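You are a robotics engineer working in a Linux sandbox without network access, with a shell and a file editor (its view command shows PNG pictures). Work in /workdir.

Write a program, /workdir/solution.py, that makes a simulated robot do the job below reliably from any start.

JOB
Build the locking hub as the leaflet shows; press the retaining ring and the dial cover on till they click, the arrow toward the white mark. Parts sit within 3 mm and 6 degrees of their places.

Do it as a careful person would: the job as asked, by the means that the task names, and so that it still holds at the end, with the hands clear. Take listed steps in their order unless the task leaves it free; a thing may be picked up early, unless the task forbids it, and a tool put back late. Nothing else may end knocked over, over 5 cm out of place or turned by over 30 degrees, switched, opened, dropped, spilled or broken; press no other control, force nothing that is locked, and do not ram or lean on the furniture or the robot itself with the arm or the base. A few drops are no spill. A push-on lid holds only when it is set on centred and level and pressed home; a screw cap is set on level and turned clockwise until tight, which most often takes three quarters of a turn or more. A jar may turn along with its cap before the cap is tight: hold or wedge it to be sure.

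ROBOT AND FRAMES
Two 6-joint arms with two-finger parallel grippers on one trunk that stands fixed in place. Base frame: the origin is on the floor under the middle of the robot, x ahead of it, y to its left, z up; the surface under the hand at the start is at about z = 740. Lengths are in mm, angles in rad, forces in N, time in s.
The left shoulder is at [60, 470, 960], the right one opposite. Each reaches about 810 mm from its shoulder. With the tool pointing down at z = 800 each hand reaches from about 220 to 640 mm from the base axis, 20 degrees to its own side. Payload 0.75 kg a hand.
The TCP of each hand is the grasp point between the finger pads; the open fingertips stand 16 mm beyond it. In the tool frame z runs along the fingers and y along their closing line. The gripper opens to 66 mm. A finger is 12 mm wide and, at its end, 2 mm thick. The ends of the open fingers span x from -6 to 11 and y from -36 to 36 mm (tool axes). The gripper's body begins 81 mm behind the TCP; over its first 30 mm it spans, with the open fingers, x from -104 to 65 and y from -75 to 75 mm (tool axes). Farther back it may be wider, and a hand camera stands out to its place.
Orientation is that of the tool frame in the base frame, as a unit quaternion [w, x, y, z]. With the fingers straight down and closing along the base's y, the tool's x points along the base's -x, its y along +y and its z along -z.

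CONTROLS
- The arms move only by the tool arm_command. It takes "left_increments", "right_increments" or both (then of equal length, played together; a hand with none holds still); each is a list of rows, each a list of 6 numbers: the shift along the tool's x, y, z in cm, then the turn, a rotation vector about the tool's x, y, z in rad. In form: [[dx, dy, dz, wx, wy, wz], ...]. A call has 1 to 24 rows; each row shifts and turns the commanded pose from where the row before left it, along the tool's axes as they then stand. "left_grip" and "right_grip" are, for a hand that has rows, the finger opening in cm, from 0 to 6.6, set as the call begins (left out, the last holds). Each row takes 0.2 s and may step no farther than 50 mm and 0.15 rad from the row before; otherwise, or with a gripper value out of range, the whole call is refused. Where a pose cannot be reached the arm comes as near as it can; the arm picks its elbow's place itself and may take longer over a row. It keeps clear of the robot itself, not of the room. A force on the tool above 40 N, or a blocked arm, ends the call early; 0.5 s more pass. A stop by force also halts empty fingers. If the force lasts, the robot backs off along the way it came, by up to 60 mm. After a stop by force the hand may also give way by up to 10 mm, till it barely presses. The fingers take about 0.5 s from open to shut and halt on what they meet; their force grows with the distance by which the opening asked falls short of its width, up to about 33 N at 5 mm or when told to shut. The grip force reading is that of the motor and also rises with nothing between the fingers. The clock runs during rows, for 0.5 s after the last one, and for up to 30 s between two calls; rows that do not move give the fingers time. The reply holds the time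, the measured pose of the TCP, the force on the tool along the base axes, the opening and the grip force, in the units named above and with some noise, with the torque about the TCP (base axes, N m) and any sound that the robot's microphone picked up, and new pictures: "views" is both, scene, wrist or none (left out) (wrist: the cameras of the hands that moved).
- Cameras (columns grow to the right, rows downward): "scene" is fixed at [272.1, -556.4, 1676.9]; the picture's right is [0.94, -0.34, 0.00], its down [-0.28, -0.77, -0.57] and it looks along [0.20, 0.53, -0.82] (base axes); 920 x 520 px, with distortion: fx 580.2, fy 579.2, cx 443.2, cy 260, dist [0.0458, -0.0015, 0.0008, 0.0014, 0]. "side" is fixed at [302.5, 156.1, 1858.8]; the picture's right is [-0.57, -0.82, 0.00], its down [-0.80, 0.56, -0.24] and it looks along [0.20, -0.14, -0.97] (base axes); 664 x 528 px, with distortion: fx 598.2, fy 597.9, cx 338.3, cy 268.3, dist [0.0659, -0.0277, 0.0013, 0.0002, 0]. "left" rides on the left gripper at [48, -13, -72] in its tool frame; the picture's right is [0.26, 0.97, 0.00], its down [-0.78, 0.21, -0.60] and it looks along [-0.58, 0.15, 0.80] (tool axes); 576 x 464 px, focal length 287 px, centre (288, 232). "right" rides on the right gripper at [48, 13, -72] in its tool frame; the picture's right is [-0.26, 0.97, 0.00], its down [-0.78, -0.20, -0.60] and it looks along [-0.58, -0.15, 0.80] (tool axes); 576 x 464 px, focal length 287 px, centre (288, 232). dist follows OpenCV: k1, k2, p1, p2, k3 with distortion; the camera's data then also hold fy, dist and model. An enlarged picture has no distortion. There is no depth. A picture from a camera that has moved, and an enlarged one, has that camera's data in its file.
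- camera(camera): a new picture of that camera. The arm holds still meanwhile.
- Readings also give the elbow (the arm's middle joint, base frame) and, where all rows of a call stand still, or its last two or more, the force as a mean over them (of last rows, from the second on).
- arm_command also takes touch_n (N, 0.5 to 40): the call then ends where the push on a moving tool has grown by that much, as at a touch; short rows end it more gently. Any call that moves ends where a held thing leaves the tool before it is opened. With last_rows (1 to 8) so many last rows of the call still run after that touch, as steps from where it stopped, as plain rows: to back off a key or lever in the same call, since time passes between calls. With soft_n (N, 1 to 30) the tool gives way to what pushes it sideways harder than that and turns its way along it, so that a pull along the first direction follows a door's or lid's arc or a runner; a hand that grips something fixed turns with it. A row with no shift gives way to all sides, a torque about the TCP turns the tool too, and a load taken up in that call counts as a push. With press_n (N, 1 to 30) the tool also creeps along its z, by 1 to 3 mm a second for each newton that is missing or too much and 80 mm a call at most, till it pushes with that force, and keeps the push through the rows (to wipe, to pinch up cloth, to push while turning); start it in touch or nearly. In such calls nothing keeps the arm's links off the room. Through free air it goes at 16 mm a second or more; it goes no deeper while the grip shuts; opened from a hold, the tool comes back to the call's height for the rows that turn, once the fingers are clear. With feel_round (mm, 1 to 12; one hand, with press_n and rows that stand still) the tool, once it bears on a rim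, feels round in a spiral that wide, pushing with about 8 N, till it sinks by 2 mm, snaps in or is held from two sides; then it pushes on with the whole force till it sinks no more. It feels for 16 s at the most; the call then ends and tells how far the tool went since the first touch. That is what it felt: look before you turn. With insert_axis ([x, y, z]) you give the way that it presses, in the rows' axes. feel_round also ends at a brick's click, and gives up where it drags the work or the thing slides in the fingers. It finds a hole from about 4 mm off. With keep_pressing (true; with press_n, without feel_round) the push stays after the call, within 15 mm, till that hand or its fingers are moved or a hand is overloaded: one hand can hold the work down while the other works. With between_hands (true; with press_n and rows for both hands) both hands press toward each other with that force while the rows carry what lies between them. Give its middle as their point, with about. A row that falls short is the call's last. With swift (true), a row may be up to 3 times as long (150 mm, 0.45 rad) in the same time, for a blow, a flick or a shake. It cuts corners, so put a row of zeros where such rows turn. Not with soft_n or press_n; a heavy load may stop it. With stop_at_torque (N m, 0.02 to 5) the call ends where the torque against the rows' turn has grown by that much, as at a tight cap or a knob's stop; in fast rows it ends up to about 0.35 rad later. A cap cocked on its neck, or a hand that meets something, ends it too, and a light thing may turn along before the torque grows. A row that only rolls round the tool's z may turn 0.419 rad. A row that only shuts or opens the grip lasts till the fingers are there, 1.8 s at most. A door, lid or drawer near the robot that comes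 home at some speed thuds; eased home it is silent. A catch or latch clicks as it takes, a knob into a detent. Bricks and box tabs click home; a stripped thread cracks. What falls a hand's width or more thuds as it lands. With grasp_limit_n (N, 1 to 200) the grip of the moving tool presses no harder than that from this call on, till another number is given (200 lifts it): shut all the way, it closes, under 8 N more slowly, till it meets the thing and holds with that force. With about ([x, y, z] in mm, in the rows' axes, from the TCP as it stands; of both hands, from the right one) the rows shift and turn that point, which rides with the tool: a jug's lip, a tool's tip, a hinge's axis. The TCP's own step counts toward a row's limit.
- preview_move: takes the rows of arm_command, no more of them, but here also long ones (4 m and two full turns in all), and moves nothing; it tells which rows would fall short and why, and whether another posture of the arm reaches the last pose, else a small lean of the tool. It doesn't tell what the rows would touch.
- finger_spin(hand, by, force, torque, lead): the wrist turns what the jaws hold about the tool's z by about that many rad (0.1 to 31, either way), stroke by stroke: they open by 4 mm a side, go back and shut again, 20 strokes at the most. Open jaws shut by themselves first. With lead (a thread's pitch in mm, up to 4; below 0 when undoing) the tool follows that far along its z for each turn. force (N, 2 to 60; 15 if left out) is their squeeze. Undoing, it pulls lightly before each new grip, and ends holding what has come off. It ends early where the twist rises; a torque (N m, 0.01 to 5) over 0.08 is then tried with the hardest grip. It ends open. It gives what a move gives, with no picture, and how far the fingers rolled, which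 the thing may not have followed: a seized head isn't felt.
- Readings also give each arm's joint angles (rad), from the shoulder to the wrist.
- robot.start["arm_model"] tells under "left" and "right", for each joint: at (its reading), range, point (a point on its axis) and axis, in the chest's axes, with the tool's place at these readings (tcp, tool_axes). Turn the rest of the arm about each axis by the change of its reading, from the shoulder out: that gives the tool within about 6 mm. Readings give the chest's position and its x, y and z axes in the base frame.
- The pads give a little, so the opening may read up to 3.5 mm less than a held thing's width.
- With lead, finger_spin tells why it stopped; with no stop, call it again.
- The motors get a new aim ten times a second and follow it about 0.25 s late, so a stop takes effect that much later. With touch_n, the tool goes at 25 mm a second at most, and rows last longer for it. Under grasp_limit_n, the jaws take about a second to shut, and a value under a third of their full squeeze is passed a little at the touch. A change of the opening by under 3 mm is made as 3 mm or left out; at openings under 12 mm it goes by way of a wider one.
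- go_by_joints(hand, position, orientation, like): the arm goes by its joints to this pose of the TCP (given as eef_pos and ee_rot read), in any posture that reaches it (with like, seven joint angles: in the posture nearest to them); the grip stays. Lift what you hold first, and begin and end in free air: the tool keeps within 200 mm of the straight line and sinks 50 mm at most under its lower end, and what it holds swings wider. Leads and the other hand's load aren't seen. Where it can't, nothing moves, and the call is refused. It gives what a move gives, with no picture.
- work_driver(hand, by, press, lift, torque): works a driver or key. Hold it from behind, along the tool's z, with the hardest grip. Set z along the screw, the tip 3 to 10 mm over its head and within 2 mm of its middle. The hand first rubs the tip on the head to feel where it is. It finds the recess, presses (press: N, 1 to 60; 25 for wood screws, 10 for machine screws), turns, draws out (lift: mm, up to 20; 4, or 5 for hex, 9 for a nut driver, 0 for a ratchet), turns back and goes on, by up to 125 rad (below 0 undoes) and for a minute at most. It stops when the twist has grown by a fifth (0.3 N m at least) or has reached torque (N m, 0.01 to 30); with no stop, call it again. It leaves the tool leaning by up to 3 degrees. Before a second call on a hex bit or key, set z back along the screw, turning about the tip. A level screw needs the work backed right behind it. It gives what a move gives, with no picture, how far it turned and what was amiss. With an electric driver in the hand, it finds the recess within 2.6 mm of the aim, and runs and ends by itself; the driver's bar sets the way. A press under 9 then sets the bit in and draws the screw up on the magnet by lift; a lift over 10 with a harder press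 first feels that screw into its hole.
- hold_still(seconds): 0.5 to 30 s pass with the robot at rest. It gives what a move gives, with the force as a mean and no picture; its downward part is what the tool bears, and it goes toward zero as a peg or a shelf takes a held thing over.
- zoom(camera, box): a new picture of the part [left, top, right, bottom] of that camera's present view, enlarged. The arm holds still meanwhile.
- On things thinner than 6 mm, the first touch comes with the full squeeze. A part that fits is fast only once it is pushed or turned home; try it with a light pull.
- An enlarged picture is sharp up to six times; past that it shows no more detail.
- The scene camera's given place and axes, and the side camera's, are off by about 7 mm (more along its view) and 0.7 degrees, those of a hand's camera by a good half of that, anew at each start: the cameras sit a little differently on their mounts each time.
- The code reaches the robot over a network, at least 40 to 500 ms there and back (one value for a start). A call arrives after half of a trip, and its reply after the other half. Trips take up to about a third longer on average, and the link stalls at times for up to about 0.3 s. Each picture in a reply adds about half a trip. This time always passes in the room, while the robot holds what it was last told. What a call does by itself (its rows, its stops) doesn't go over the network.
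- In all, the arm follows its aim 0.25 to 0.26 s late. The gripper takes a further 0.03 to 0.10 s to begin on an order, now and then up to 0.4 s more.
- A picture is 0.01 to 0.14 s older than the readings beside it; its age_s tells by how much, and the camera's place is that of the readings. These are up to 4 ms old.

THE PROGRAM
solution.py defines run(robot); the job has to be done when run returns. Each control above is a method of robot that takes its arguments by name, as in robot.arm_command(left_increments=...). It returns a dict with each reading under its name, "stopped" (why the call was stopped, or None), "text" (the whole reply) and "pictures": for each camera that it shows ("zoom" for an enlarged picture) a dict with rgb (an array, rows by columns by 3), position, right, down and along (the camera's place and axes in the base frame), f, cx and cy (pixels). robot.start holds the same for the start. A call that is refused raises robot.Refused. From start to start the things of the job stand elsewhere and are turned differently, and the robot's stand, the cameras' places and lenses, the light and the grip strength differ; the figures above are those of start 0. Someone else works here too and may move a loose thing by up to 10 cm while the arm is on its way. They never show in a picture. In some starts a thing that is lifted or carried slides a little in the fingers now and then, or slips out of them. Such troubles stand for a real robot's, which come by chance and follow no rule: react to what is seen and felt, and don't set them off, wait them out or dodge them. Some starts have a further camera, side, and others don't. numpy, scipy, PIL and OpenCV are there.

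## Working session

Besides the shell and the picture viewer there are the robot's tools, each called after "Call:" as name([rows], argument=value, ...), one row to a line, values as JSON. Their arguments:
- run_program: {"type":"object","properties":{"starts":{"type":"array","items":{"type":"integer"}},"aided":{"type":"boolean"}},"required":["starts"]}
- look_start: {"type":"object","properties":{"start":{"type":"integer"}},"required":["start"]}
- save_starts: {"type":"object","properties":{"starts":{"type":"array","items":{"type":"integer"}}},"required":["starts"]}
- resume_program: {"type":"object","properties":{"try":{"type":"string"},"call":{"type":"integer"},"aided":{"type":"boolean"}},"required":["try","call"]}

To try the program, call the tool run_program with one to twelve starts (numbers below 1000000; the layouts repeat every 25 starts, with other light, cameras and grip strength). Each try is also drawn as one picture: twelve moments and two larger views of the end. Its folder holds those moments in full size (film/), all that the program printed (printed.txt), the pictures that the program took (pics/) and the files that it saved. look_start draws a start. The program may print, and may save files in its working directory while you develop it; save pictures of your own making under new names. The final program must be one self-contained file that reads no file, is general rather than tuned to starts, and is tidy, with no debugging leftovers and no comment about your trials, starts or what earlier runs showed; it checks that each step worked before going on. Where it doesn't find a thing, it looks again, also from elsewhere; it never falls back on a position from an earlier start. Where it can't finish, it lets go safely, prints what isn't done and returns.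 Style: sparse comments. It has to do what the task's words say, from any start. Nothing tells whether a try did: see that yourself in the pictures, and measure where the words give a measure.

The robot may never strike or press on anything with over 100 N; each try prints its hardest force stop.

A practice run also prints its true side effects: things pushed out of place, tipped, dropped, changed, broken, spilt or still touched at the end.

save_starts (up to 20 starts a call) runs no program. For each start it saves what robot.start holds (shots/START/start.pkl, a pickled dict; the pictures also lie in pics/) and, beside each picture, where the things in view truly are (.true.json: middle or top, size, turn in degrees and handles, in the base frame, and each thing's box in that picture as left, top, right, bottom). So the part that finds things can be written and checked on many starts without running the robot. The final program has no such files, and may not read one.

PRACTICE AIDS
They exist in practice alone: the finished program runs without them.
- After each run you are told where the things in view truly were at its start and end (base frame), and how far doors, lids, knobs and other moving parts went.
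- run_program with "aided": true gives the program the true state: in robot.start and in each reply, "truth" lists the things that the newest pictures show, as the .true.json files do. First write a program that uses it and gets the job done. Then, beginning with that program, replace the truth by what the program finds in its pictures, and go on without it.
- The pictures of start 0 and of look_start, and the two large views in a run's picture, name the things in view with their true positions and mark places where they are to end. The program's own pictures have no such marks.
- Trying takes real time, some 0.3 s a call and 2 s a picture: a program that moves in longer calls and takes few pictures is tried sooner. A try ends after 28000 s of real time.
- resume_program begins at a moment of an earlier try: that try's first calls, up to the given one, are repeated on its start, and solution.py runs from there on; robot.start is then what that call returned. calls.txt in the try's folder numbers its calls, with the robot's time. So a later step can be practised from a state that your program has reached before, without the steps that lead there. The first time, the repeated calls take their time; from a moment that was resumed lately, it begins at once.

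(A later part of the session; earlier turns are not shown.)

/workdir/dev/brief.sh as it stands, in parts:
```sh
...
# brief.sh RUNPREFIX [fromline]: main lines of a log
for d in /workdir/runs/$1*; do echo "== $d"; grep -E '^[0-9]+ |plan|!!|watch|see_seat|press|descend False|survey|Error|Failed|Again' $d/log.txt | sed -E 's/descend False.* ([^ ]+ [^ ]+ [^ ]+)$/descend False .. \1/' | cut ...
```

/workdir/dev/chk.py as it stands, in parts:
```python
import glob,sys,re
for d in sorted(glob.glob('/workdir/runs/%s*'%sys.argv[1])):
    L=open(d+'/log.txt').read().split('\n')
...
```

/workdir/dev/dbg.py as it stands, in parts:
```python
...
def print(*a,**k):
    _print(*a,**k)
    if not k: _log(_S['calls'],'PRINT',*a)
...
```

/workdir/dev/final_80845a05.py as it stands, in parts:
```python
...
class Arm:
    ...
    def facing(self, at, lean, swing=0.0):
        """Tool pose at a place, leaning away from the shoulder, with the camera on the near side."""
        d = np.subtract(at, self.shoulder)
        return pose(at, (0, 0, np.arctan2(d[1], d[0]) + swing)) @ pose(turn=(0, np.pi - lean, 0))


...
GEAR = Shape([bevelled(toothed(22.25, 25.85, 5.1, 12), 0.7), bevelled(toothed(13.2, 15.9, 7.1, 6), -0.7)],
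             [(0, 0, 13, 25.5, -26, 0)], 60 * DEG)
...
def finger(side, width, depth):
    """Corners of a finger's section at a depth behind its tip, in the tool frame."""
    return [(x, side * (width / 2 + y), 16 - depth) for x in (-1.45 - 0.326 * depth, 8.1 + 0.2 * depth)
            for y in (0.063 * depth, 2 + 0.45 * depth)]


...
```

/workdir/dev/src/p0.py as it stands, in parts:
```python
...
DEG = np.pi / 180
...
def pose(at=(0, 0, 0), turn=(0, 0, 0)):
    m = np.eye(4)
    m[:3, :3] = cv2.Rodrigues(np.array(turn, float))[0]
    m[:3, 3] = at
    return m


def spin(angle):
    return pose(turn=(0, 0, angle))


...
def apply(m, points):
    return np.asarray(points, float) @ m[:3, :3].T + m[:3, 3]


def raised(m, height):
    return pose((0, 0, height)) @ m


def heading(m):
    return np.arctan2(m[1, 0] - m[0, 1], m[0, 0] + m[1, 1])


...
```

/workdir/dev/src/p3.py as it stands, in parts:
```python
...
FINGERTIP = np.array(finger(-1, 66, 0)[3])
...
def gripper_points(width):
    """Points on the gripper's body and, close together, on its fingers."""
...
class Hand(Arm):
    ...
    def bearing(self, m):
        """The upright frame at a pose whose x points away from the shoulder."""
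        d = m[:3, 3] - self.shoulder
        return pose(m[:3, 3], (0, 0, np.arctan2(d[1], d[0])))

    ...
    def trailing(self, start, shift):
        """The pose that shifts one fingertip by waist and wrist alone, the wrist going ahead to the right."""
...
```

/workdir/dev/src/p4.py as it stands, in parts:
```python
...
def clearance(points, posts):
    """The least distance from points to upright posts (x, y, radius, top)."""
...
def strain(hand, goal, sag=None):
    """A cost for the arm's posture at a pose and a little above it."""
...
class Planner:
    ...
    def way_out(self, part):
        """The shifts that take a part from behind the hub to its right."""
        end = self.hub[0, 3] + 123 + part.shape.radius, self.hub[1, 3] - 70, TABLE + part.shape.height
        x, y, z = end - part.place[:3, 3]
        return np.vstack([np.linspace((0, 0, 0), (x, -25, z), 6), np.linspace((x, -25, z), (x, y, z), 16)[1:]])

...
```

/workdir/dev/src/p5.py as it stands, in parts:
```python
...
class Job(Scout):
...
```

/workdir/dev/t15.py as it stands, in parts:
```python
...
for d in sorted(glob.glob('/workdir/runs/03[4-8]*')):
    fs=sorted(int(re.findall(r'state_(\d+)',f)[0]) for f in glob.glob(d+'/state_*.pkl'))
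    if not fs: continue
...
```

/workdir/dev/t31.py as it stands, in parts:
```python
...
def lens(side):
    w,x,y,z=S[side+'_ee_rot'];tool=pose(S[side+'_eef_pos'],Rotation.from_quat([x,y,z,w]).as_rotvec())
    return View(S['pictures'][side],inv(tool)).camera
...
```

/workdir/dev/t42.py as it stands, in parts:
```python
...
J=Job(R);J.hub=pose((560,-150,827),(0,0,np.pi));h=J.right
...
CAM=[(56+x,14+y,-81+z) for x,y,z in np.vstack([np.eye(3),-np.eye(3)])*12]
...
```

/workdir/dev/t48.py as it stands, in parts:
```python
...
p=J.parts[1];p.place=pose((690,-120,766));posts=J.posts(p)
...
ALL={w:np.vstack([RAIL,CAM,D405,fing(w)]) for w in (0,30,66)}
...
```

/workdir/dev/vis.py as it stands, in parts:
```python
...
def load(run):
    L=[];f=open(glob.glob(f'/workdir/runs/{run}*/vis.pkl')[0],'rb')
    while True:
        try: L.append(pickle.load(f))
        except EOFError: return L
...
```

```bash
cd /workdir/dev; cat > sl.sh <<'E'
#!/bin/bash
for d in /workdir/runs/$1*; do echo "== $d"; awk '/plan/{f=1} f' $d/log.txt | grep -vE 'spot [0-9]+ |survey|grip \(1\) 66|plan \(0\) None' | sed -E 's/ q \[.*aim \[([^]]*)\] F/ F/; s/descend (True|False).* ([^ ]+ [^ ]+ [^ ]+)$/descend \1 .. \2/; s/ +/ /g; s/ d \[[^]]*\]//; s/drive gear//; s/ [0-9.]+s$//' | awk '/^ T /{t=$0;next} {if(t)print t;t="";print}' | awk '/ pick /{exit} {print}' | cut -c1-120| head -${2:-70}; done
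E
chmod +x sl.sh; ./sl.sh 080_start14 60; ./sl.sh 080_start1039
```

```text
== /workdir/runs/080_start14
 v14 GEAR r50 0.76 [ 684.9 -108.2 772.1] tilt [12.3 0.1] yaw -11.2
 15 hook (0) q [ 0.54 -0.18 0.37 0.09 0.66 0.78] lean 41 end [ 22.96 -117.23 -6.07]
 v15 GEAR r45 0.76 [ 687.8 -112.1 771.8] tilt [12.1 -0. ] yaw -11.5
 TIP [-12.23 1.46 38.49] F [-15.1 -8.5 0.4]
 22 descend True .. 0.9,-2.1,2 0.3,-1.2,3 0.1,-1.2,-2
 v16 GEAR r7 0.67 [ 688.1 -112.4 772.1] tilt [11.9 -0.1] yaw -11.7
 TIP [-8.96 -4.99 6.96] F [-13.6 -7.6 2.1]
 29 descend False .. 1.7,-0.9,2 1.8,-0.9,2(F5) 2.1,-0.7,2(F7)
 T  [681.0, -102.0, 758.0] 169.0 12
 v17 GEAR r21 0.65 [ 689.3 -112. 771.9] tilt [11.6 -0.1] yaw -11.6
 TIP [ -4.08 -10.17 -0.09] F [-13.5 -7.7 1.3]
 v18 GEAR r21 0.77 [ 689.5 -111.6 771.5] tilt [11.6 -0. ] yaw -11.5
 TIP [ 8.72 -27.02 4.91] F [-14. -7.6 1.7]
 v19 GEAR r21 0.78 [ 689.5 -111.9 771.6] tilt [11.6 -0. ] yaw -11.6
 TIP [ 8.17 -33.32 -2.35] F [20. 14.9 1.4]
 v20 GEAR r21 0.77 [ 689.3 -111.7 771.7] tilt [11.5 -0. ] yaw -11.6
 TIP [ 4.48 -34.59 -2.31] F [14.3 17.4 0. ]
 T  [682.0, -97.0, 758.0] 164.0 12
 v21 GEAR r21 0.68 [ 690.5 -105. 774.7] tilt [11.3 -0.4] yaw -16.7
 TIP [-11.86 -27.53 -2.25] F [-4.5 17.4 2.4]
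 v22 GEAR r21 0.56 [ 691. -104.7 776.2] tilt [11.2 -0.5] yaw -16.5
 TIP [-22.81 -23.23 -1.73] F [-6.4 18.9 3.7]
 42 !! stopped in row 3 (right hand): the arm was blocked (hand on something outside); the commanded pose is now the mea
43 PRINT again the  lay behind the hub
43 recover
 v23 GEAR r50 0.78 [ 686.4 -103. 772.1] tilt [12.2 0. ] yaw -16.0
 46 hook (0) q [ 0.53 -0.17 0.38 0.18 0.65 0.64] lean 42 end [ 21.41 -122.47 -6.14]
 v24 GEAR r45 0.76 [ 689.9 -106.3 772.6] tilt [11.6 -0.1] yaw -16.6
 TIP [-9.18 -3.57 37.98] F [-15. -8.4 0.6]
 52 descend True .. 0.4,0.3,10 0.5,0.6,7 -1.8,-0.4,-1
 v25 GEAR r7 0.66 [ 690.2 -107. 772.1] tilt [11.4 -0.1] yaw -16.9
 TIP [-10.11 -4.98 9.29] F [-4.5 -2.3 1.7]
 58 descend False .. -0.4,0.1,5 1.5,0.2,4(F5) 2.9,0.1,4(F6)
 T  [683.0, -99.0, 759.0] 164.0 15
 v26 GEAR r21 0.61 [ 691.6 -110.5 773. ] tilt [12.5 -6.3] yaw -17.5
 TIP [-3.76 -6.93 -2.09] F [-13. -7.1 4. ]
 T  [688.0, -111.0, 758.0] 171.0 12
 v27 GEAR r21 0.65 [ 696.3 -122. 771.7] tilt [10. -4.8] yaw -10.4
 TIP [ 1.2 -13.22 -1.12] F [-4.2 -1.7 2.2]
 T  [688.0, -115.0, 760.0] 173.0 19
 v28 GEAR r21 0.67 [ 695.7 -129.1 773.5] tilt [ 7.1 -16.3] yaw -10.1
 TIP [ 2.14 -12.21 -5.54] F [6.3 8.7 4.2]
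 T  [686.0, -113.0, 759.0] 169.0 14
 v29 GEAR r21 0.58 [ 694.4 -125.1 773.7] tilt [ 9.7 -9.3] yaw -13.2
 TIP [ -2. -12.43 -3.17] F [ 2.4 15.8 4.1]
 T  [680.0, -108.0, 758.0] 172.0 13
 v30 GEAR r21 0.30 [ 688.3 -117.8 774.9] tilt [ 9.7 -4.6] yaw -8.1
68 PRINT again the  is not where it was
68 recover
 69 !! stopped in row 3 (right hand): the force on the tool passed its limit at 40 N (the readings are from after the st
 v32 GEAR r50 0.32 [ 689.8 -111.1 766.9] tilt [7.6 0.3] yaw -6.1
 v33 GEAR r50 0.25 [ 674.1 -119.9 787.4] tilt [ 2.3 10.1] yaw -17.1
 v34 GEAR r50 0.32 [ 689.8 -111.1 766.9] tilt [7.6 0.3] yaw -6.1
 v35 GEAR r50 0.25 [ 696.6 -106.2 761.2] tilt [ -4. -11.1] yaw 3.3
 v36 GEAR r50 0.72 [ 684.3 -113.9 772.3] tilt [12.8 -0. ] yaw -8.4
 80 hook (0) q [ 0.49 -0.18 0.37 0.32 0.73 0.33] lean 39 end [ 23.56 -111.5 -6.3 ]
 v37 GEAR r45 0.76 [ 687.8 -116.3 774.3] tilt [12.1 -0.3] yaw -8.7
 TIP [-8.38 -6.39 36.76] F [-16. -7.5 0.7]
 90 descend True .. -0.5,0.6,7 1.9,-0.6,6 0.2,-0.6,0
 v38 GEAR r7 0.58 [ 688.4 -117.3 774. ] tilt [12. -0.3] yaw -9.1
== /workdir/runs/080_start1039
 v14 GEAR r50 0.73 [ 685.7 -107.9 772.5] tilt [12.6 -0.3] yaw -11.5
 15 hook (0) q [ 0.52 -0.18 0.38 0.17 0.66 0.65] lean 41 end [ 23.11 -117.16 -6.46]
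 v15 GEAR r45 0.74 [ 688.1 -111.7 773.2] tilt [12.4 -0.4] yaw -12.1
 TIP [-12.3 0.46 39.33] F [-14.9 -8.3 1. ]
 21 descend True .. -0.8,-1.4,2 1.2,-0.4,4 1.2,-0.5,1
 v16 GEAR r7 0.69 [ 688.4 -112.1 773. ] tilt [12.4 -0.3] yaw -12.4
 TIP [-6.96 -4.93 11.17] F [3.6 1.6 1.7]
 27 descend True .. -0.7,0.4,5 0.3,0.3,2 1.0,0.1,0(F7)
 T  [685.0, -105.0, 758.0] 169.0 11
 v17 GEAR r21 0.63 [ 693.7 -116.1 772.3] tilt [11.1 -2. ] yaw -12.6
 TIP [ -5.06 -10.7 -1.09] F [ 0.9 0.7 -1.1]
 T  [690.0, -119.0, 757.0] 179.0 10
 v18 GEAR r21 0.68 [ 698. -129.6 771.5] tilt [ 9.5 -3. ] yaw -2.8
 TIP [ -0.14 -13.67 -0.76] F [-7.7 -3.1 0.9]
 T  [690.0, -118.0, 757.0] 179.0 10
 v19 GEAR r21 0.70 [ 697.9 -128.3 771.6] tilt [ 9.6 -0.2] yaw -2.6
 TIP [ 0.9 -17.37 0.73] F [15.9 13.1 1.2]
 v20 GEAR r21 0.72 [ 697.8 -128.2 772. ] tilt [ 9.6 -0.2] yaw -2.6
 TIP [ -1.52 -19.53 0.8 ] F [ 6.5 13.2 -0.6]
 T  [687.0, -117.0, 757.0] 175.0 10
 v21 GEAR r21 0.59 [ 695.7 -125.4 774.7] tilt [10. -0.3] yaw -6.9
 TIP [-12.19 -10.59 2.83] F [ 0.1 18.1 3.6]
 v22 GEAR r21 0.21 [ 716.1 -158.5 777. ] tilt [11.3 -0.4] yaw -13.8
39 PRINT again the  is not where it was
39 recover
 v24 GEAR r50 0.75 [ 692.3 -122.2 771.4] tilt [10.4 -0.3] yaw -6.1
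 51 hook (0) q [ 0.39 -0.18 0.46 0.8 0.71 -0.07] lean 48 end [ 16.51 -102.94 -5.42]
 v25 GEAR r45 0.76 [ 697.7 -126.1 777.9] tilt [ 9.8 -0.5] yaw -7.0
 TIP [-9.91 -6.35 29.81] F [3.2 1. 2.7]
 58 descend True .. -0.1,-0.6,7 -0.5,-0.7,2 -1.0,0.3,1
 v26 GEAR r7 0.74 [ 698.1 -126.5 777.7] tilt [ 9.7 -0.6] yaw -7.1
 TIP [-6.62 -6.74 10.34] F [-5.4 -1.2 2.5]
 62 descend True .. 0.1,0.2,7 1.2,0.4,7 0.4,-0.3,1
 T  [687.0, -117.0, 757.0] 175.0 11
 v27 GEAR r21 0.68 [ 698.3 -127.7 777.3] tilt [10. -2.7] yaw -7.0
 TIP [ 0.49 -13.04 -1.21] F [-4.1 -1.7 2.9]
 T  [694.0, -129.0, 753.0] 172.0 0
 v28 GEAR r21 0.80 [ 702. -139.2 771.3] tilt [-0.5 0. ] yaw -10.4
 TIP [ 5.57 -16.6 1.08] F [-12.4 -5.1 2.3]
 v29 GEAR r21 0.80 [ 702.2 -138.6 772.5] tilt [ 0.1 -0.1] yaw -10.4
 TIP [ 7.16 -35.02 -4.48] F [ 2.8 1.6 -0.4]
 v30 GEAR r21 0.77 [ 702.7 -138.1 773.4] tilt [-0.2 -0. ] yaw -10.3
 TIP [ 5.11 -52.47 -8.75] F [ 6.9 2.7 -0.9]
 v31 GEAR r21 0.76 [ 703.4 -137.6 774.1] tilt [-0.2 -0. ] yaw -10.4
 TIP [ 3.5 -67.84 -8.24] F [-12.1 -3.1 2.3]
 v32 GEAR r21 0.79 [ 704.1 -137.4 774.7] tilt [-0. 0.] yaw -10.4
 TIP [ 5.68 -83.04 -6.95] F [ 4.3 1.4 -0.2]
 v33 GEAR r21 0.76 [ 704.4 -137.2 775. ] tilt [-0.1 -0.1] yaw -10.4
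 TIP [ 3.66 -98.73 -8.18] F [ 5.7 1. -1.2]
77 PRINT again the  lay behind the hub
77 recover
 78 plan (0) right wall lean 43 q [ 0.52 -0.2 0.5 -0.42 0.61 0.73] spot [ 620. -360.]
 v34 GEAR r50 0.80 [ 695.2 -134.9 767.1] tilt [0.8 0.2] yaw -9.3
 80 hook (0) q [ 0.32 -0.18 0.55 1.21 0.7 -0.16] lean 58 end [ 12.36 -90.47 -1.67]
 v35 GEAR r45 0.81 [ 705.3 -140.8 776.1] tilt [-1. 0.] yaw -10.6
 TIP [-11.32 -4.19 29.75] F [-11.6 -4.3 2.9]
 87 descend True .. 2.3,0.8,12 1.5,-0.4,6 0.7,-0.4,1
 v36 GEAR r7 0.79 [ 704.8 -141. 775.7] tilt [ 0. -0.1] yaw -10.7
 TIP [-5. -7.95 9.44] F [-12.8 -2.9 3. ]
 94 descend False .. 0.7,-0.3,2(F5) 0.8,0.1,2 1.1,-0.5,2(F6)
 T  [695.0, -131.0, 753.0] 172.0 0
 v37 GEAR r21 0.78 [ 705.9 -143. 775.4] tilt [ 0.1 -0. ] yaw -10.2
 TIP [ -2.53 -10.4 -1.24] F [4.8 2.4 3.8]
 T  [700.0, -139.0, 753.0] 171.0 0
 v38 GEAR r21 0.80 [ 711.3 -151.9 775.1] tilt [-0. -0.] yaw -11.6
 TIP [ -3.12 -10.45 -1.36] F [2.5 2.6 5.2]
 T  [704.0, -156.0, 753.0] 172.0 0
 v39 GEAR r21 0.76 [ 714.6 -168.6 775.7] tilt [-0. 0.] yaw -10.3
 TIP [ -2.86 -10.71 -1.1 ] F [-5.2 0.6 2.9]
 T  [704.0, -165.0, 753.0] 173.0 0
```

```bash
cd /workdir/dev; cat > t51.py <<'E'
from t48 import *
import re
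def load(f):
    o=[];f=open(f,'rb')
    while 1:
        try:o.append(pickle.load(f))
        except EOFError: return o
for run in sys.argv[1:]:
  for d in sorted(glob.glob('/workdir/runs/%s*'%run)):
    print(d)
    ss=glob.glob(d+'/state_*.pkl');st=pickle.load(open(ss[0],'rb'))
    class R2: start=st['start']
    h2=Job(R2).right;h2.__dict__.update(st['hands']['right']);V=load(d+'/vis.pkl')
    T=np.array([680,-102,758.]);n=0
    for l in open(d+'/log.txt'):
        if 'T drive gear' in l: T=np.array(eval(l[l.index('['):l.index(']')+1]))
        m=re.match(r'\s+v(\d+) GEAR r(\d+)',l)
        if m: k=int(m[1]);r=int(m[2])
        if 'TIP' in l and r==21 and n<17:
            n+=1
            v=V[k];at=v['view']['camera']@inv(h2.lens.camera)@inv(pose(h2.mount));at=pose(T-apply(v['place'],(0,0,-13)))@at
            X=apply(at,ALL[66]);c=[clearance(Y,posts) for Y in(X[:n1],X[n1:n2],X[n2:])]
            if min(c)<9: print(k,'tip',apply(at,FINGERTIP).round(),'studs',*apply(inv(at),[(634.9,-181,804),(634.9,-119,804)]).round(),'c',np.round(c),'F',l.split('F')[-1].strip())
E
python3 t51.py 080 078 2>&1 | cut -c1-150
```

```text
/workdir/runs/080_start1039
17 tip [ 683. -116.  769.] studs [  9. -80. -59.] [ 30. -25. -38.] c [ 6. 10.  8.] F [ 0.9  0.7 -1.1]
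18 tip [ 692. -133.  769.] studs [ 20. -66. -59.] [ 43. -12. -39.] c [8. 6. 2.] F [-7.7 -3.1  0.9]
19 tip [ 693. -135.  770.] studs [ 23. -66. -58.] [ 45. -12. -37.] c [10.  8.  1.] F [15.9 13.1  1.2]
20 tip [ 691. -138.  771.] studs [ 22. -65. -54.] [ 46. -11. -34.] c [13. 11. -1.] F [ 6.5 13.2 -0.6]
21 tip [ 677. -127.  772.] studs [ 25. -63. -52.] [ 33.  -9. -23.] c [20.  9.  1.] F [ 0.1 18.1  3.6]
27 tip [ 690. -130.  768.] studs [ 31. -47. -63.] [ 43.   2. -26.] c [17.  3. -1.] F [-4.1 -1.7  2.9]
28 tip [ 700. -146.  767.] studs [ 38. -41. -61.] [ 56.  10. -29.] c [22.  4.  5.] F [-12.4  -5.1   2.3]
29 tip [ 701. -164.  761.] studs [ 45. -19. -54.] [ 59.  31. -20.] c [32.  2. 19.] F [ 2.8  1.6 -0.4]
30 tip [ 699. -181.  757.] studs [ 46.  -0. -44.] [57. 50. -8.] c [41.  3. 22.] F [ 6.9  2.7 -0.9]
37 tip [ 692. -141.  765.] studs [ 35. -29. -60.] [ 60.   6. -15.] c [14.  6.  3.] F [4.8 2.4 3.8]
38 tip [ 697. -149.  765.] studs [ 41. -26. -56.] [ 68.   9. -13.] c [19. 11.  7.] F [2.5 2.6 5.2]
/workdir/runs/080_start114
21 tip [ 678. -109.  771.] studs [ -1. -86. -58.] [ 24. -33. -37.] c [-2. 19.  0.] F [5.8 3.3 4.3]
22 tip [ 689. -127.  771.] studs [ 13. -73. -58.] [ 40. -21. -38.] c [10. 14.  8.] F [-15.2  -5.8   2.8]
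23 tip [ 692. -135.  768.] studs [ 17. -67. -58.] [ 45. -14. -39.] c [ 9. 11.  2.] F [4.7 6.6 2.6]
24 tip [ 690. -137.  768.] studs [ 16. -65. -57.] [ 44. -13. -37.] c [10. 11.  0.] F [22.1 20.6  2.5]
30 tip [ 690. -131.  770.] studs [ 34. -43. -61.] [ 47.   3. -21.] c [19.  7.  2.] F [-6.  -2.6  2.7]
31 tip [ 699. -146.  767.] studs [ 41. -35. -59.] [ 59.  11. -23.] c [25.  6.  7.] F [-12.3  -4.1   3.8]
40 tip [ 690. -131.  766.] studs [ 31. -47. -63.] [ 43.   3. -27.] c [17.  3. -2.] F [0.  1.7 3. ]
41 tip [ 699. -143.  766.] studs [ 37. -43. -62.] [ 55.   7. -31.] c [20.  5.  4.] F [-0.9  0.5  3.3]
42 tip [ 701. -159.  766.] studs [ 47. -26. -53.] [ 61.  24. -19.] c [34.  8. 17.] F [-8.1 -1.6  4.7]
/workdir/runs/080_start14
17 tip [ 680. -112.  771.] studs [  4. -84. -58.] [ 27. -30. -37.] c [ 2. 16.  4.] F [-13.5  -7.7   1.3]
18 tip [ 693. -129.  776.] studs [ 20. -74. -56.] [ 45. -21. -35.] c [14. 16.  8.] F [-14.   -7.6   1.7]
19 tip [ 692. -136.  769.] studs [ 19. -66. -58.] [ 45. -13. -38.] c [9. 9. 1.] F [20.  14.9  1.4]
20 tip [ 688. -137.  769.] studs [ 17. -65. -55.] [ 44. -13. -36.] c [11. 10. -0.] F [14.3 17.4  0. ]
21 tip [ 672. -125.  769.] studs [ 19. -65. -53.] [ 29. -11. -25.] c [15.  9.  1.] F [-4.5 17.4  2.4]
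22 tip [ 662. -120.  769.] studs [ 19. -65. -52.] [ 19. -12. -20.] c [14.  9.  1.] F [-6.4 18.9  3.7]
26 tip [ 682. -108.  770.] studs [  8. -85. -63.] [ 26. -30. -40.] c [ 3. 11.  4.] F [-13.   -7.1   4. ]
27 tip [ 692. -125.  770.] studs [ 19. -72. -62.] [ 39. -17. -40.] c [7. 6. 5.] F [-4.2 -1.7  2.2]
28 tip [ 692. -131.  767.] studs [ 20. -66. -62.] [ 40. -11. -41.] c [5. 3. 2.] F [6.3 8.7 4.2]
29 tip [ 686. -127.  769.] studs [ 22. -66. -59.] [ 37. -11. -34.] c [10.  6.  1.] F [ 2.4 15.8  4.1]
39 tip [ 682. -123.  771.] studs [ 18. -74. -55.] [ 32. -17. -33.] c [10.  5.  8.] F [-4.1 -1.5  1.5]
40 tip [ 690. -132.  772.] studs [ 25. -66. -56.] [ 41. -10. -35.] c [13.  5.  0.] F [-13.2  -3.2   1.9]
41 tip [ 689. -134.  773.] studs [ 25. -66. -54.] [ 42. -10. -33.] c [14.  6.  1.] F [ 6.1 11.3  2.2]
42 tip [ 689. -135.  772.] studs [ 25. -65. -54.] [ 42.  -9. -33.] c [14.  7.  1.] F [ 7.7 17.1  1.1]
48 tip [ 686. -129.  770.] studs [ 16. -72. -55.] [ 38. -17. -35.] c [11.  9.  5.] F [6.  3.4 3.5]
49 tip [ 691. -137.  772.] studs [ 23. -66. -55.] [ 46. -12. -35.] c [13. 10.  0.] F [3.1 4.9 3.4]
50 tip [ 691. -138.  771.] studs [ 22. -65. -55.] [ 46. -11. -35.] c [12. 10. -0.] F [ 7.1 11.6  2.9]
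/workdir/runs/080_start614
20 tip [ 679. -113.  770.] studs [  4. -82. -58.] [ 27. -29. -36.] c [ 2. 14.  4.] F [-7.6 -3.4  1.6]
21 tip [ 688. -126.  768.] studs [ 13. -71. -60.] [ 37. -18. -39.] c [7. 8. 6.] F [8.  5.8 3.7]
22 tip [ 688. -133.  766.] studs [ 16. -66. -59.] [ 41. -13. -38.] c [7. 7. 2.] F [-2.5  4.2  3.3]
23 tip [ 686. -134.  767.] studs [ 15. -65. -56.] [ 41. -13. -36.] c [10.  9.  0.] F [ 8.4 15.   2.7]
29 tip [ 686. -131.  768.] studs [ 31. -45. -61.] [ 40.   4. -24.] c [19.  3. -1.] F [3.1 1.3 4.9]
30 tip [ 700. -146.  766.] studs [ 38. -42. -62.] [ 57.   8. -31.] c [21.  4.  4.] F [-12.4  -3.9   3.9]
31 tip [ 700. -159.  766.] studs [ 46. -27. -53.] [ 59.  24. -19.] c [33.  7. 16.] F [-11.7  -1.8   4.5]
32 tip [ 702. -171.  765.] studs [ 51. -12. -45.] [60. 38. -9.] c [42.  6. 29.] F [9.2 5.1 3.4]
/workdir/runs/078_start614
7 tip [ 680. -113.  775.] studs [ 22. -56. -67.] [ 39. -15. -24.] c [ 8. 15. -3.] F [25.7  8.   7.5]
11 tip [ 682. -116.  769.] studs [ 23. -55. -67.] [ 37. -10. -28.] c [ 9.  9. -5.] F [-2.6  4.5  6.3]
```

```bash
cd /workdir/dev; cat > t52.py <<'E'
from t48 import *
F=np.vstack([np.linspace(c[k],c[3],9) for d in range(0,97,4) for c in [np.clip(finger(-1,66,d),(-25,-60,-99),25)] for k in(1,2)])
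RL=[(x,y,z) for x in(-22,0,22) for y in range(-75,76,10) for z in(-81,-108)]
PT=np.vstack([F,RL,CAM])
def table(place,lane,inset=4,depth=2):
    p.place=place;x,y,z=J.way_out(p)[-1];x=lane-place[0,3]
    shifts=np.vstack([np.linspace((0, 0, 0), (x, -25, z), 6), np.linspace((x, -25, z), (x, y, z), 16)[1:]])
    print(place[:3,3],lane,'rolls 30..80')
    for swing in np.arange(8, 41, 4) * DEG:
        near = spin(heading(inv(place) @ h.bearing(place)) + swing)
        edge = apply(place @ near, (inset - 13, 0, -depth));row=[]
        for roll in np.arange(30, 81, 10) * DEG:
            for lean in np.arange(34, 64, 1) * DEG:
                start = h.facing(edge, lean, swing) @ spin(roll) @ pose(-FINGERTIP)
                if strain(h, raised(start,-4)) < 100:
                    c=[clearance(apply(h.trailing(start, s), PT), posts) for s in shifts[:14]]
                    row.append('%2.0f:%3.0f/%3.0f'%(lean/DEG,c[0],min(c[1:])));break
            else: row.append(' '*10)
        print('%2.0f'%(swing/DEG),*row,sep=' | ')
if __name__=='__main__':
  table(pose((683,-102,771),(0,13*DEG,0)),702)
  table(pose((692,-119,770),(0,10*DEG,0)),704)
  table(pose((694,-129,766)),704)
E
time python3 t52.py
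```

```text
[ 683. -102.  771.] 702 rolls 30..80
 8 | 39: -5/ -7 | 41:  3/ -2 | 42:  1/ -0 | 42: -2/ -3 | 43: -6/-10 | 43:-12/-18
12 | 39: -2/ -7 | 41:  3/ -2 | 42:  4/  0 | 43:  2/ -4 | 44: -2/ -8 | 44: -6/-14
16 | 39: -5/ -6 | 41:  2/ -2 | 42:  8/  0 | 43:  6/ -3 | 44:  3/ -4 | 45: -1/ -9
20 | 40: -6/ -7 | 41:  0/ -2 | 43:  7/ -1 | 44:  8/ -4 | 46:  6/ -2 | 47:  4/ -7
24 | 41: -8/ -8 | 42: -1/ -2 | 44:  3/ -1 | 46:  3/ -3 | 48:  1/ -3 | 49:  0/ -4
28 | 42: -9/-10 | 44: -3/ -4 | 46:  1/ -3 | 48: -2/ -3 | 50: -2/ -6 | 52: -2/ -6
32 | 44:-12/-13 | 46: -6/ -7 | 49: -0/ -2 | 51: -3/ -1 | 54: -5/ -5 | 58: -6/ -6
36 | 47:-16/-16 | 50:-10/-12 | 53: -5/ -6 | 57: -3/ -3 |            |           
40 | 52:-19/-16 | 56:-19/-19 |            |            |            |           
[ 692. -119.  770.] 704 rolls 30..80
 8 | 39: -6/ -7 | 40:  1/ -1 | 41:  4/ -2 | 42:  5/ -4 | 43:  3/ -5 | 43:  0/ -4
12 | 39: -6/ -7 | 40:  3/ -1 | 42:  0/ -2 | 43:  1/ -4 | 43:  2/ -5 | 44:  1/ -5
16 | 39: -6/ -7 | 41: -1/ -1 | 42: -0/ -1 | 43: -1/ -3 | 44: -0/ -4 | 45: -0/ -5
20 | 40: -8/ -8 | 41: -1/ -2 | 43:  1/  1 | 44: -2/ -1 | 46: -3/ -5 | 47: -2/ -6
24 | 41: -9/-10 | 42: -2/ -3 | 44:  4/  3 | 46: -1/  1 | 47: -4/ -2 | 49: -4/ -5
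28 | 42:-10/-11 | 44: -5/ -6 | 46:  2/  0 | 48:  2/  4 | 50: -2/  1 | 52: -5/ -2
32 | 44:-13/-12 | 46: -7/ -8 | 49: -1/ -3 | 51:  4/  4 | 54:  1/  4 | 58: -2/  2
36 | 46:-14/-10 | 49:-10/-10 | 53: -6/ -6 | 57: -3/ -1 |            |           
40 | 51:-10/ -9 | 56: -9/ -6 |            |            |            |           
[ 694. -129.  766.] 704 rolls 30..80
 8 | 39:-12/-12 | 40: -3/ -5 | 41: -4/ -1 | 42: -4/ -5 | 42: -3/ -5 | 43: -4/ -5
12 | 39:-11/-12 | 40: -2/ -5 | 41: -4/ -0 | 42: -5/ -3 | 43: -5/ -6 | 43: -4/ -6
16 | 39:-12/-12 | 40: -5/ -5 | 41: -0/  2 | 43: -4/ -1 | 44: -5/ -4 | 45: -7/ -7
20 | 39:-12/-12 | 41: -6/ -6 | 42:  1/  1 | 44: -1/  2 | 45: -4/ -1 | 46: -6/ -4
24 | 40:-13/-13 | 42: -7/ -7 | 43: -0/ -0 | 45:  1/  5 | 47: -2/  2 | 48: -3/ -0
28 | 41:-14/-12 | 43: -8/ -8 | 45: -2/ -2 | 47:  4/  4 | 49:  1/  5 | 51: -1/  4
32 | 43:-15/-10 | 45:-11/ -9 | 48: -5/ -5 | 50:  2/  2 | 53:  5/  6 | 57:  3/  6
36 | 45: -7/ -6 | 48:-13/ -8 | 52: -8/ -8 | 56: -4/ -2 | 63: -0/ -0 |           
40 | 50: -6/ -1 | 55: -8/ -3 |            |            |            |           
real	0m1.474s
user	0m1.629s
sys	0m0.048s
```

```bash
cd /workdir/dev; for s in 614 114; do awk '/ pick /{f=1} f' ../runs/080_start$s/log.txt | sed -E 's/descend (True|False).* ([^ ]+ [^ ]+ [^ ]+)$/descend \1 .. \2/; s/ +/ /g; s/ d \[[^]]*\]//; s/drive gear//; s/ [0-9.]+s$//' | awk '/^ T /{t=$0;next} {if(t)print t;t="";print}' | grep -v 'grip (1) 66' | head -32 | cut -c1-130; grep -B6 -m1 ' pick ' ../runs/080_start$s/log.txt | grep plan; done
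```

```text
87 pick right  
 92 descend True .. 0.9,0.6,5 1.2,-0.4,3 0.4,0.6,1
 v39 GEAR r7 0.75 [ 701.6 -214.7 769.2] tilt [-0.1 -0. ] yaw -11.0
 94 descend False 0.4,0.6,19 0.5,0.4,18(F6)
 v40 GEAR r4 0.74 [ 701.6 -214.7 769.2] tilt [ 0. -0.] yaw -11.0
95 PRINT again the  was not gripped well
95 recover
 96 plan (0) right wall lean 37 q [ 0.28 -0.29 0.67 0.44 0.6 2.56] spot [ 620. -420.]
 v41 GEAR r50 0.77 [ 698.6 -212.5 766.7] tilt [ 0.1 -0.2] yaw -10.4
 v42 DIAL_SPRING r20 0.86 [ 688.9 -294.7 751.7] tilt [0.4 0.2] yaw 0.0
 99 plan (0) right wall lean 44 q [ 0.21 -0.22 0.61 0.91 0.87 1.75] spot [ 380. -140.]
 102 grip (1) 29 -> 28.8
 v43 GEAR r45 0.88 [ 705.1 -215.4 775.4] tilt [ 0. -0.] yaw -10.8
103 pick right  
 106 descend True .. -0.9,0.6,6 -0.3,0.9,2 -0.7,0.5,-0
 v44 GEAR r7 0.88 [ 705.3 -215.1 775.5] tilt [-0. 0.] yaw -10.7
 113 descend True .. -0.3,0.2,9 -0.8,0.0,5 -1.4,0.0,-1
 v45 GEAR r4 0.89 [ 705.2 -215.1 775.2] tilt [-0. 0.] yaw -10.8
 T  [696.0, -207.0, 753.0] 168.0 1
 115 grip (1) 0 -> 13.3
 T  [694.0, -208.0, 778.0] 169.0 1
 v46 GEAR r4 0.89 [ 701.6 -217.2 799.7] tilt [-0.4 -0.9] yaw -12.7
117 put_down right 
 T  [451.0, -115.0, 892.0] -28.0 33
 120 !! heard: thud
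 120 !! stopped in row 19 (right hand): the held thing left the tool; the commanded pose is now the measured one
 T  [415.0, -138.0, 753.0] 42.0 0
 121 grip (1) 19 -> 18.9
121 PRINT again the  is not in the fingers
121 recover
122 survey 
 spot 48 GEAR 0.79
  81 plan (0) right lean 34 q [ 0.32 -0.25  0.55  0.35  0.7  -0.48] spot None
  84 plan (0) right lean 34 q [ 0.32 -0.25  0.59  0.35  0.69 -0.47] spot None
123 pick right  
 127 descend True .. -0.3,1.2,6 0.4,1.5,2 0.6,1.6,1
 v50 GEAR r7 0.78 [ 702.8 -214.4 768.6] tilt [-0.1 0. ] yaw -11.5
 133 descend False .. 1.6,0.3,17(F5) 1.6,0.3,17(F5) 2.1,0.2,16(F10)
 v51 GEAR r4 0.76 [ 702.9 -214.1 768.5] tilt [ 0. -0.] yaw -11.5
134 PRINT again the  was not gripped well
134 recover
 135 plan (0) right wall lean 37 q [ 0.28 -0.28 0.66 0.44 0.61 2.57] spot [ 620. -420.]
 v52 GEAR r50 0.77 [ 700. -212.4 766.5] tilt [ 0.1 -0.3] yaw -10.9
 v53 DIAL_SPRING r20 0.87 [ 689.9 -294.6 751.4] tilt [0.4 0.2] yaw -0.0
 138 plan (0) right wall lean 44 q [ 0.21 -0.21 0.61 0.92 0.86 1.75] spot [ 380. -140.]
 141 grip (1) 29 -> 28.9
 v54 GEAR r45 0.85 [ 705.8 -215.8 774.5] tilt [ 0. -0.] yaw -11.8
142 pick right  
 145 descend True .. -1.6,2.8,5 1.9,2.4,3 1.4,1.4,1
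 v55 GEAR r7 0.87 [ 705.2 -215.6 774.1] tilt [ 0. -0.] yaw -11.9
 151 descend True .. -0.5,0.2,6 -0.2,0.4,4 -0.2,0.2,-1
 v56 GEAR r4 0.89 [ 705.1 -215.2 774.1] tilt [ 0. -0.] yaw -11.9
 T  [696.0, -208.0, 753.0] 165.0 0
 153 grip (1) 0 -> 13.7
 T  [694.0, -209.0, 777.0] 166.0 0
 v57 GEAR r4 0.87 [ 701.6 -218.2 798.3] tilt [-0.3 0.9] yaw -16.3
155 put_down right 
 T  [384.0, -132.0, 770.0] 34.0 1
 166 descend False .. 0.1,-0.1,16 0.6,0.4,16(F5) 1.0,0.4,16(F6)
 T  [385.0, -132.0, 753.0] 34.0 0
 167 grip (1) 29 -> 28.5
 168 plan (0) right lean 14 q [ 0.82 -0.81 1.61 -0.09 0.55 0.63] spot None
 v58 GEAR r50 0.86 [ 386. -135.8 767.3] tilt [0. 0.7] yaw -148.9
 172 plan (0) right lean 14 q [ 0.82 -0.8 1.57 -0.09 0.59 0.61] spot None
 v59 GEAR r45 0.81 [ 387.2 -138.7 765.8] tilt [-0.5 0.4] yaw -149.6
175 pick right  
  117 plan (0) right lean 34 q [ 0.32 -0.23  0.52  0.36  0.72 -0.48] spot None
  120 plan (0) right lean 34 q [ 0.32 -0.26  0.6   0.36  0.68 -0.47] spot None
```

```bash
cd /workdir/dev; cat > t53.py <<'E'
import sys;sys.argv=sys.argv[:1]
from t51 import *
for d,k,T in(('080_start614',40,(696,-207,753)),('080_start114',51,(696,-208,753))):
    d='/workdir/runs/'+d
    st=pickle.load(open(glob.glob(d+'/state_*.pkl')[0],'rb'))
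    class R2: start=st['start']
    h2=Job(R2).right;h2.__dict__.update(st['hands']['right']);v=load(d+'/vis.pkl')[k]
    at=v['view']['camera']@inv(h2.lens.camera)@inv(pose(h2.mount));at=pose(T-apply(v['place'],(0,0,-13)))@at
    X=apply(at,ALL[66]);print(at[:3,3],[clearance(Y,posts) for Y in(X[:n1],X[n1:n2],X[n2:])],'coarse',clearance(apply(at,gripper_points(66)),posts),clearance(apply(raised(at,-17),gripper_points(66)),posts),*apply(inv(at),[(634.9,-181,804),(591,-224.9,804)]).round())
    print('tips vs gear top',apply(at,finger(-1,66,0)+finger(1,66,0))-T-(0,0,13))
E
python3 t53.py; grep -B3 -A3 '94 descend' ../runs/080_start614/log.txt | cut -c1-200; grep -B3 -A3 '133 descend' ../runs/080_start114/log.txt | cut -c1-200
```

```text
[ 694.59 -207.94  791.44] [np.float64(16.414901985259892), np.float64(25.829259566524232), np.float64(2.3255647983103245)] coarse 1.3323722537811236 -5.01448269900833 [ 22.  56. -29.] [ 72.  43. -64.]
tips vs gear top [[ 25.3  -22.67  12.74]
 [ 26.41 -24.33  12.72]
 [ 18.69 -27.02   7.39]
 [ 19.8  -28.69   7.37]
 [-11.32  32.24  13.27]
 [-12.43  33.9   13.29]
 [-17.92  27.89   7.92]
 [-19.03  29.55   7.93]]
[ 696.08 -209.33  788.74] [np.float64(13.618997936164991), np.float64(23.71277490935882), np.float64(-0.6227976317717321)] coarse 1.310341759592852 -4.737949957384608 [ 22.  57. -33.] [ 72.  44. -67.]
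tips vs gear top [[ 26.42 -23.6   10.2 ]
 [ 27.51 -25.28  10.2 ]
 [ 19.75 -27.87   4.87]
 [ 20.83 -29.55   4.87]
 [ -9.24  31.94  10.34]
 [-10.32  33.62  10.34]
 [-15.92  27.66   5.01]
 [-17.    29.35   5.01]]
87 pick right drive gear 
  92 descend True 1.6,1.5,12 1.4,0.8,7 0.9,0.6,5 1.2,-0.4,3 0.4,0.6,1
   v39 GEAR r7 0.75 [ 701.6 -214.7  769.2] d [0.1 0.  0.1] tilt [-0.1 -0. ] yaw -11.0 0.1s
  94 descend False 0.4,0.6,19 0.5,0.4,18(F6)
   v40 GEAR r4 0.74 [ 701.6 -214.7  769.2] d [0.1 0.  0. ] tilt [ 0. -0.] yaw -11.0 0.1s
95 PRINT again the drive gear was not gripped well
95 recover
123 pick right drive gear 
  127 descend True 0.1,1.0,8 -0.3,1.2,6 0.4,1.5,2 0.6,1.6,1
   v50 GEAR r7 0.78 [ 702.8 -214.4  768.6] d [ 0.1  0.2 -0.1] tilt [-0.1  0. ] yaw -11.5 0.1s
  133 descend False 0.5,1.4,19 0.7,0.8,18 1.5,0.3,17 1.6,0.3,17(F5) 1.6,0.3,17(F5) 2.1,0.2,16(F10)
   v51 GEAR r4 0.76 [ 702.9 -214.1  768.5] d [ 0.1  0.2 -0.1] tilt [ 0. -0.] yaw -11.5 0.1s
134 PRINT again the drive gear was not gripped well
134 recover
```

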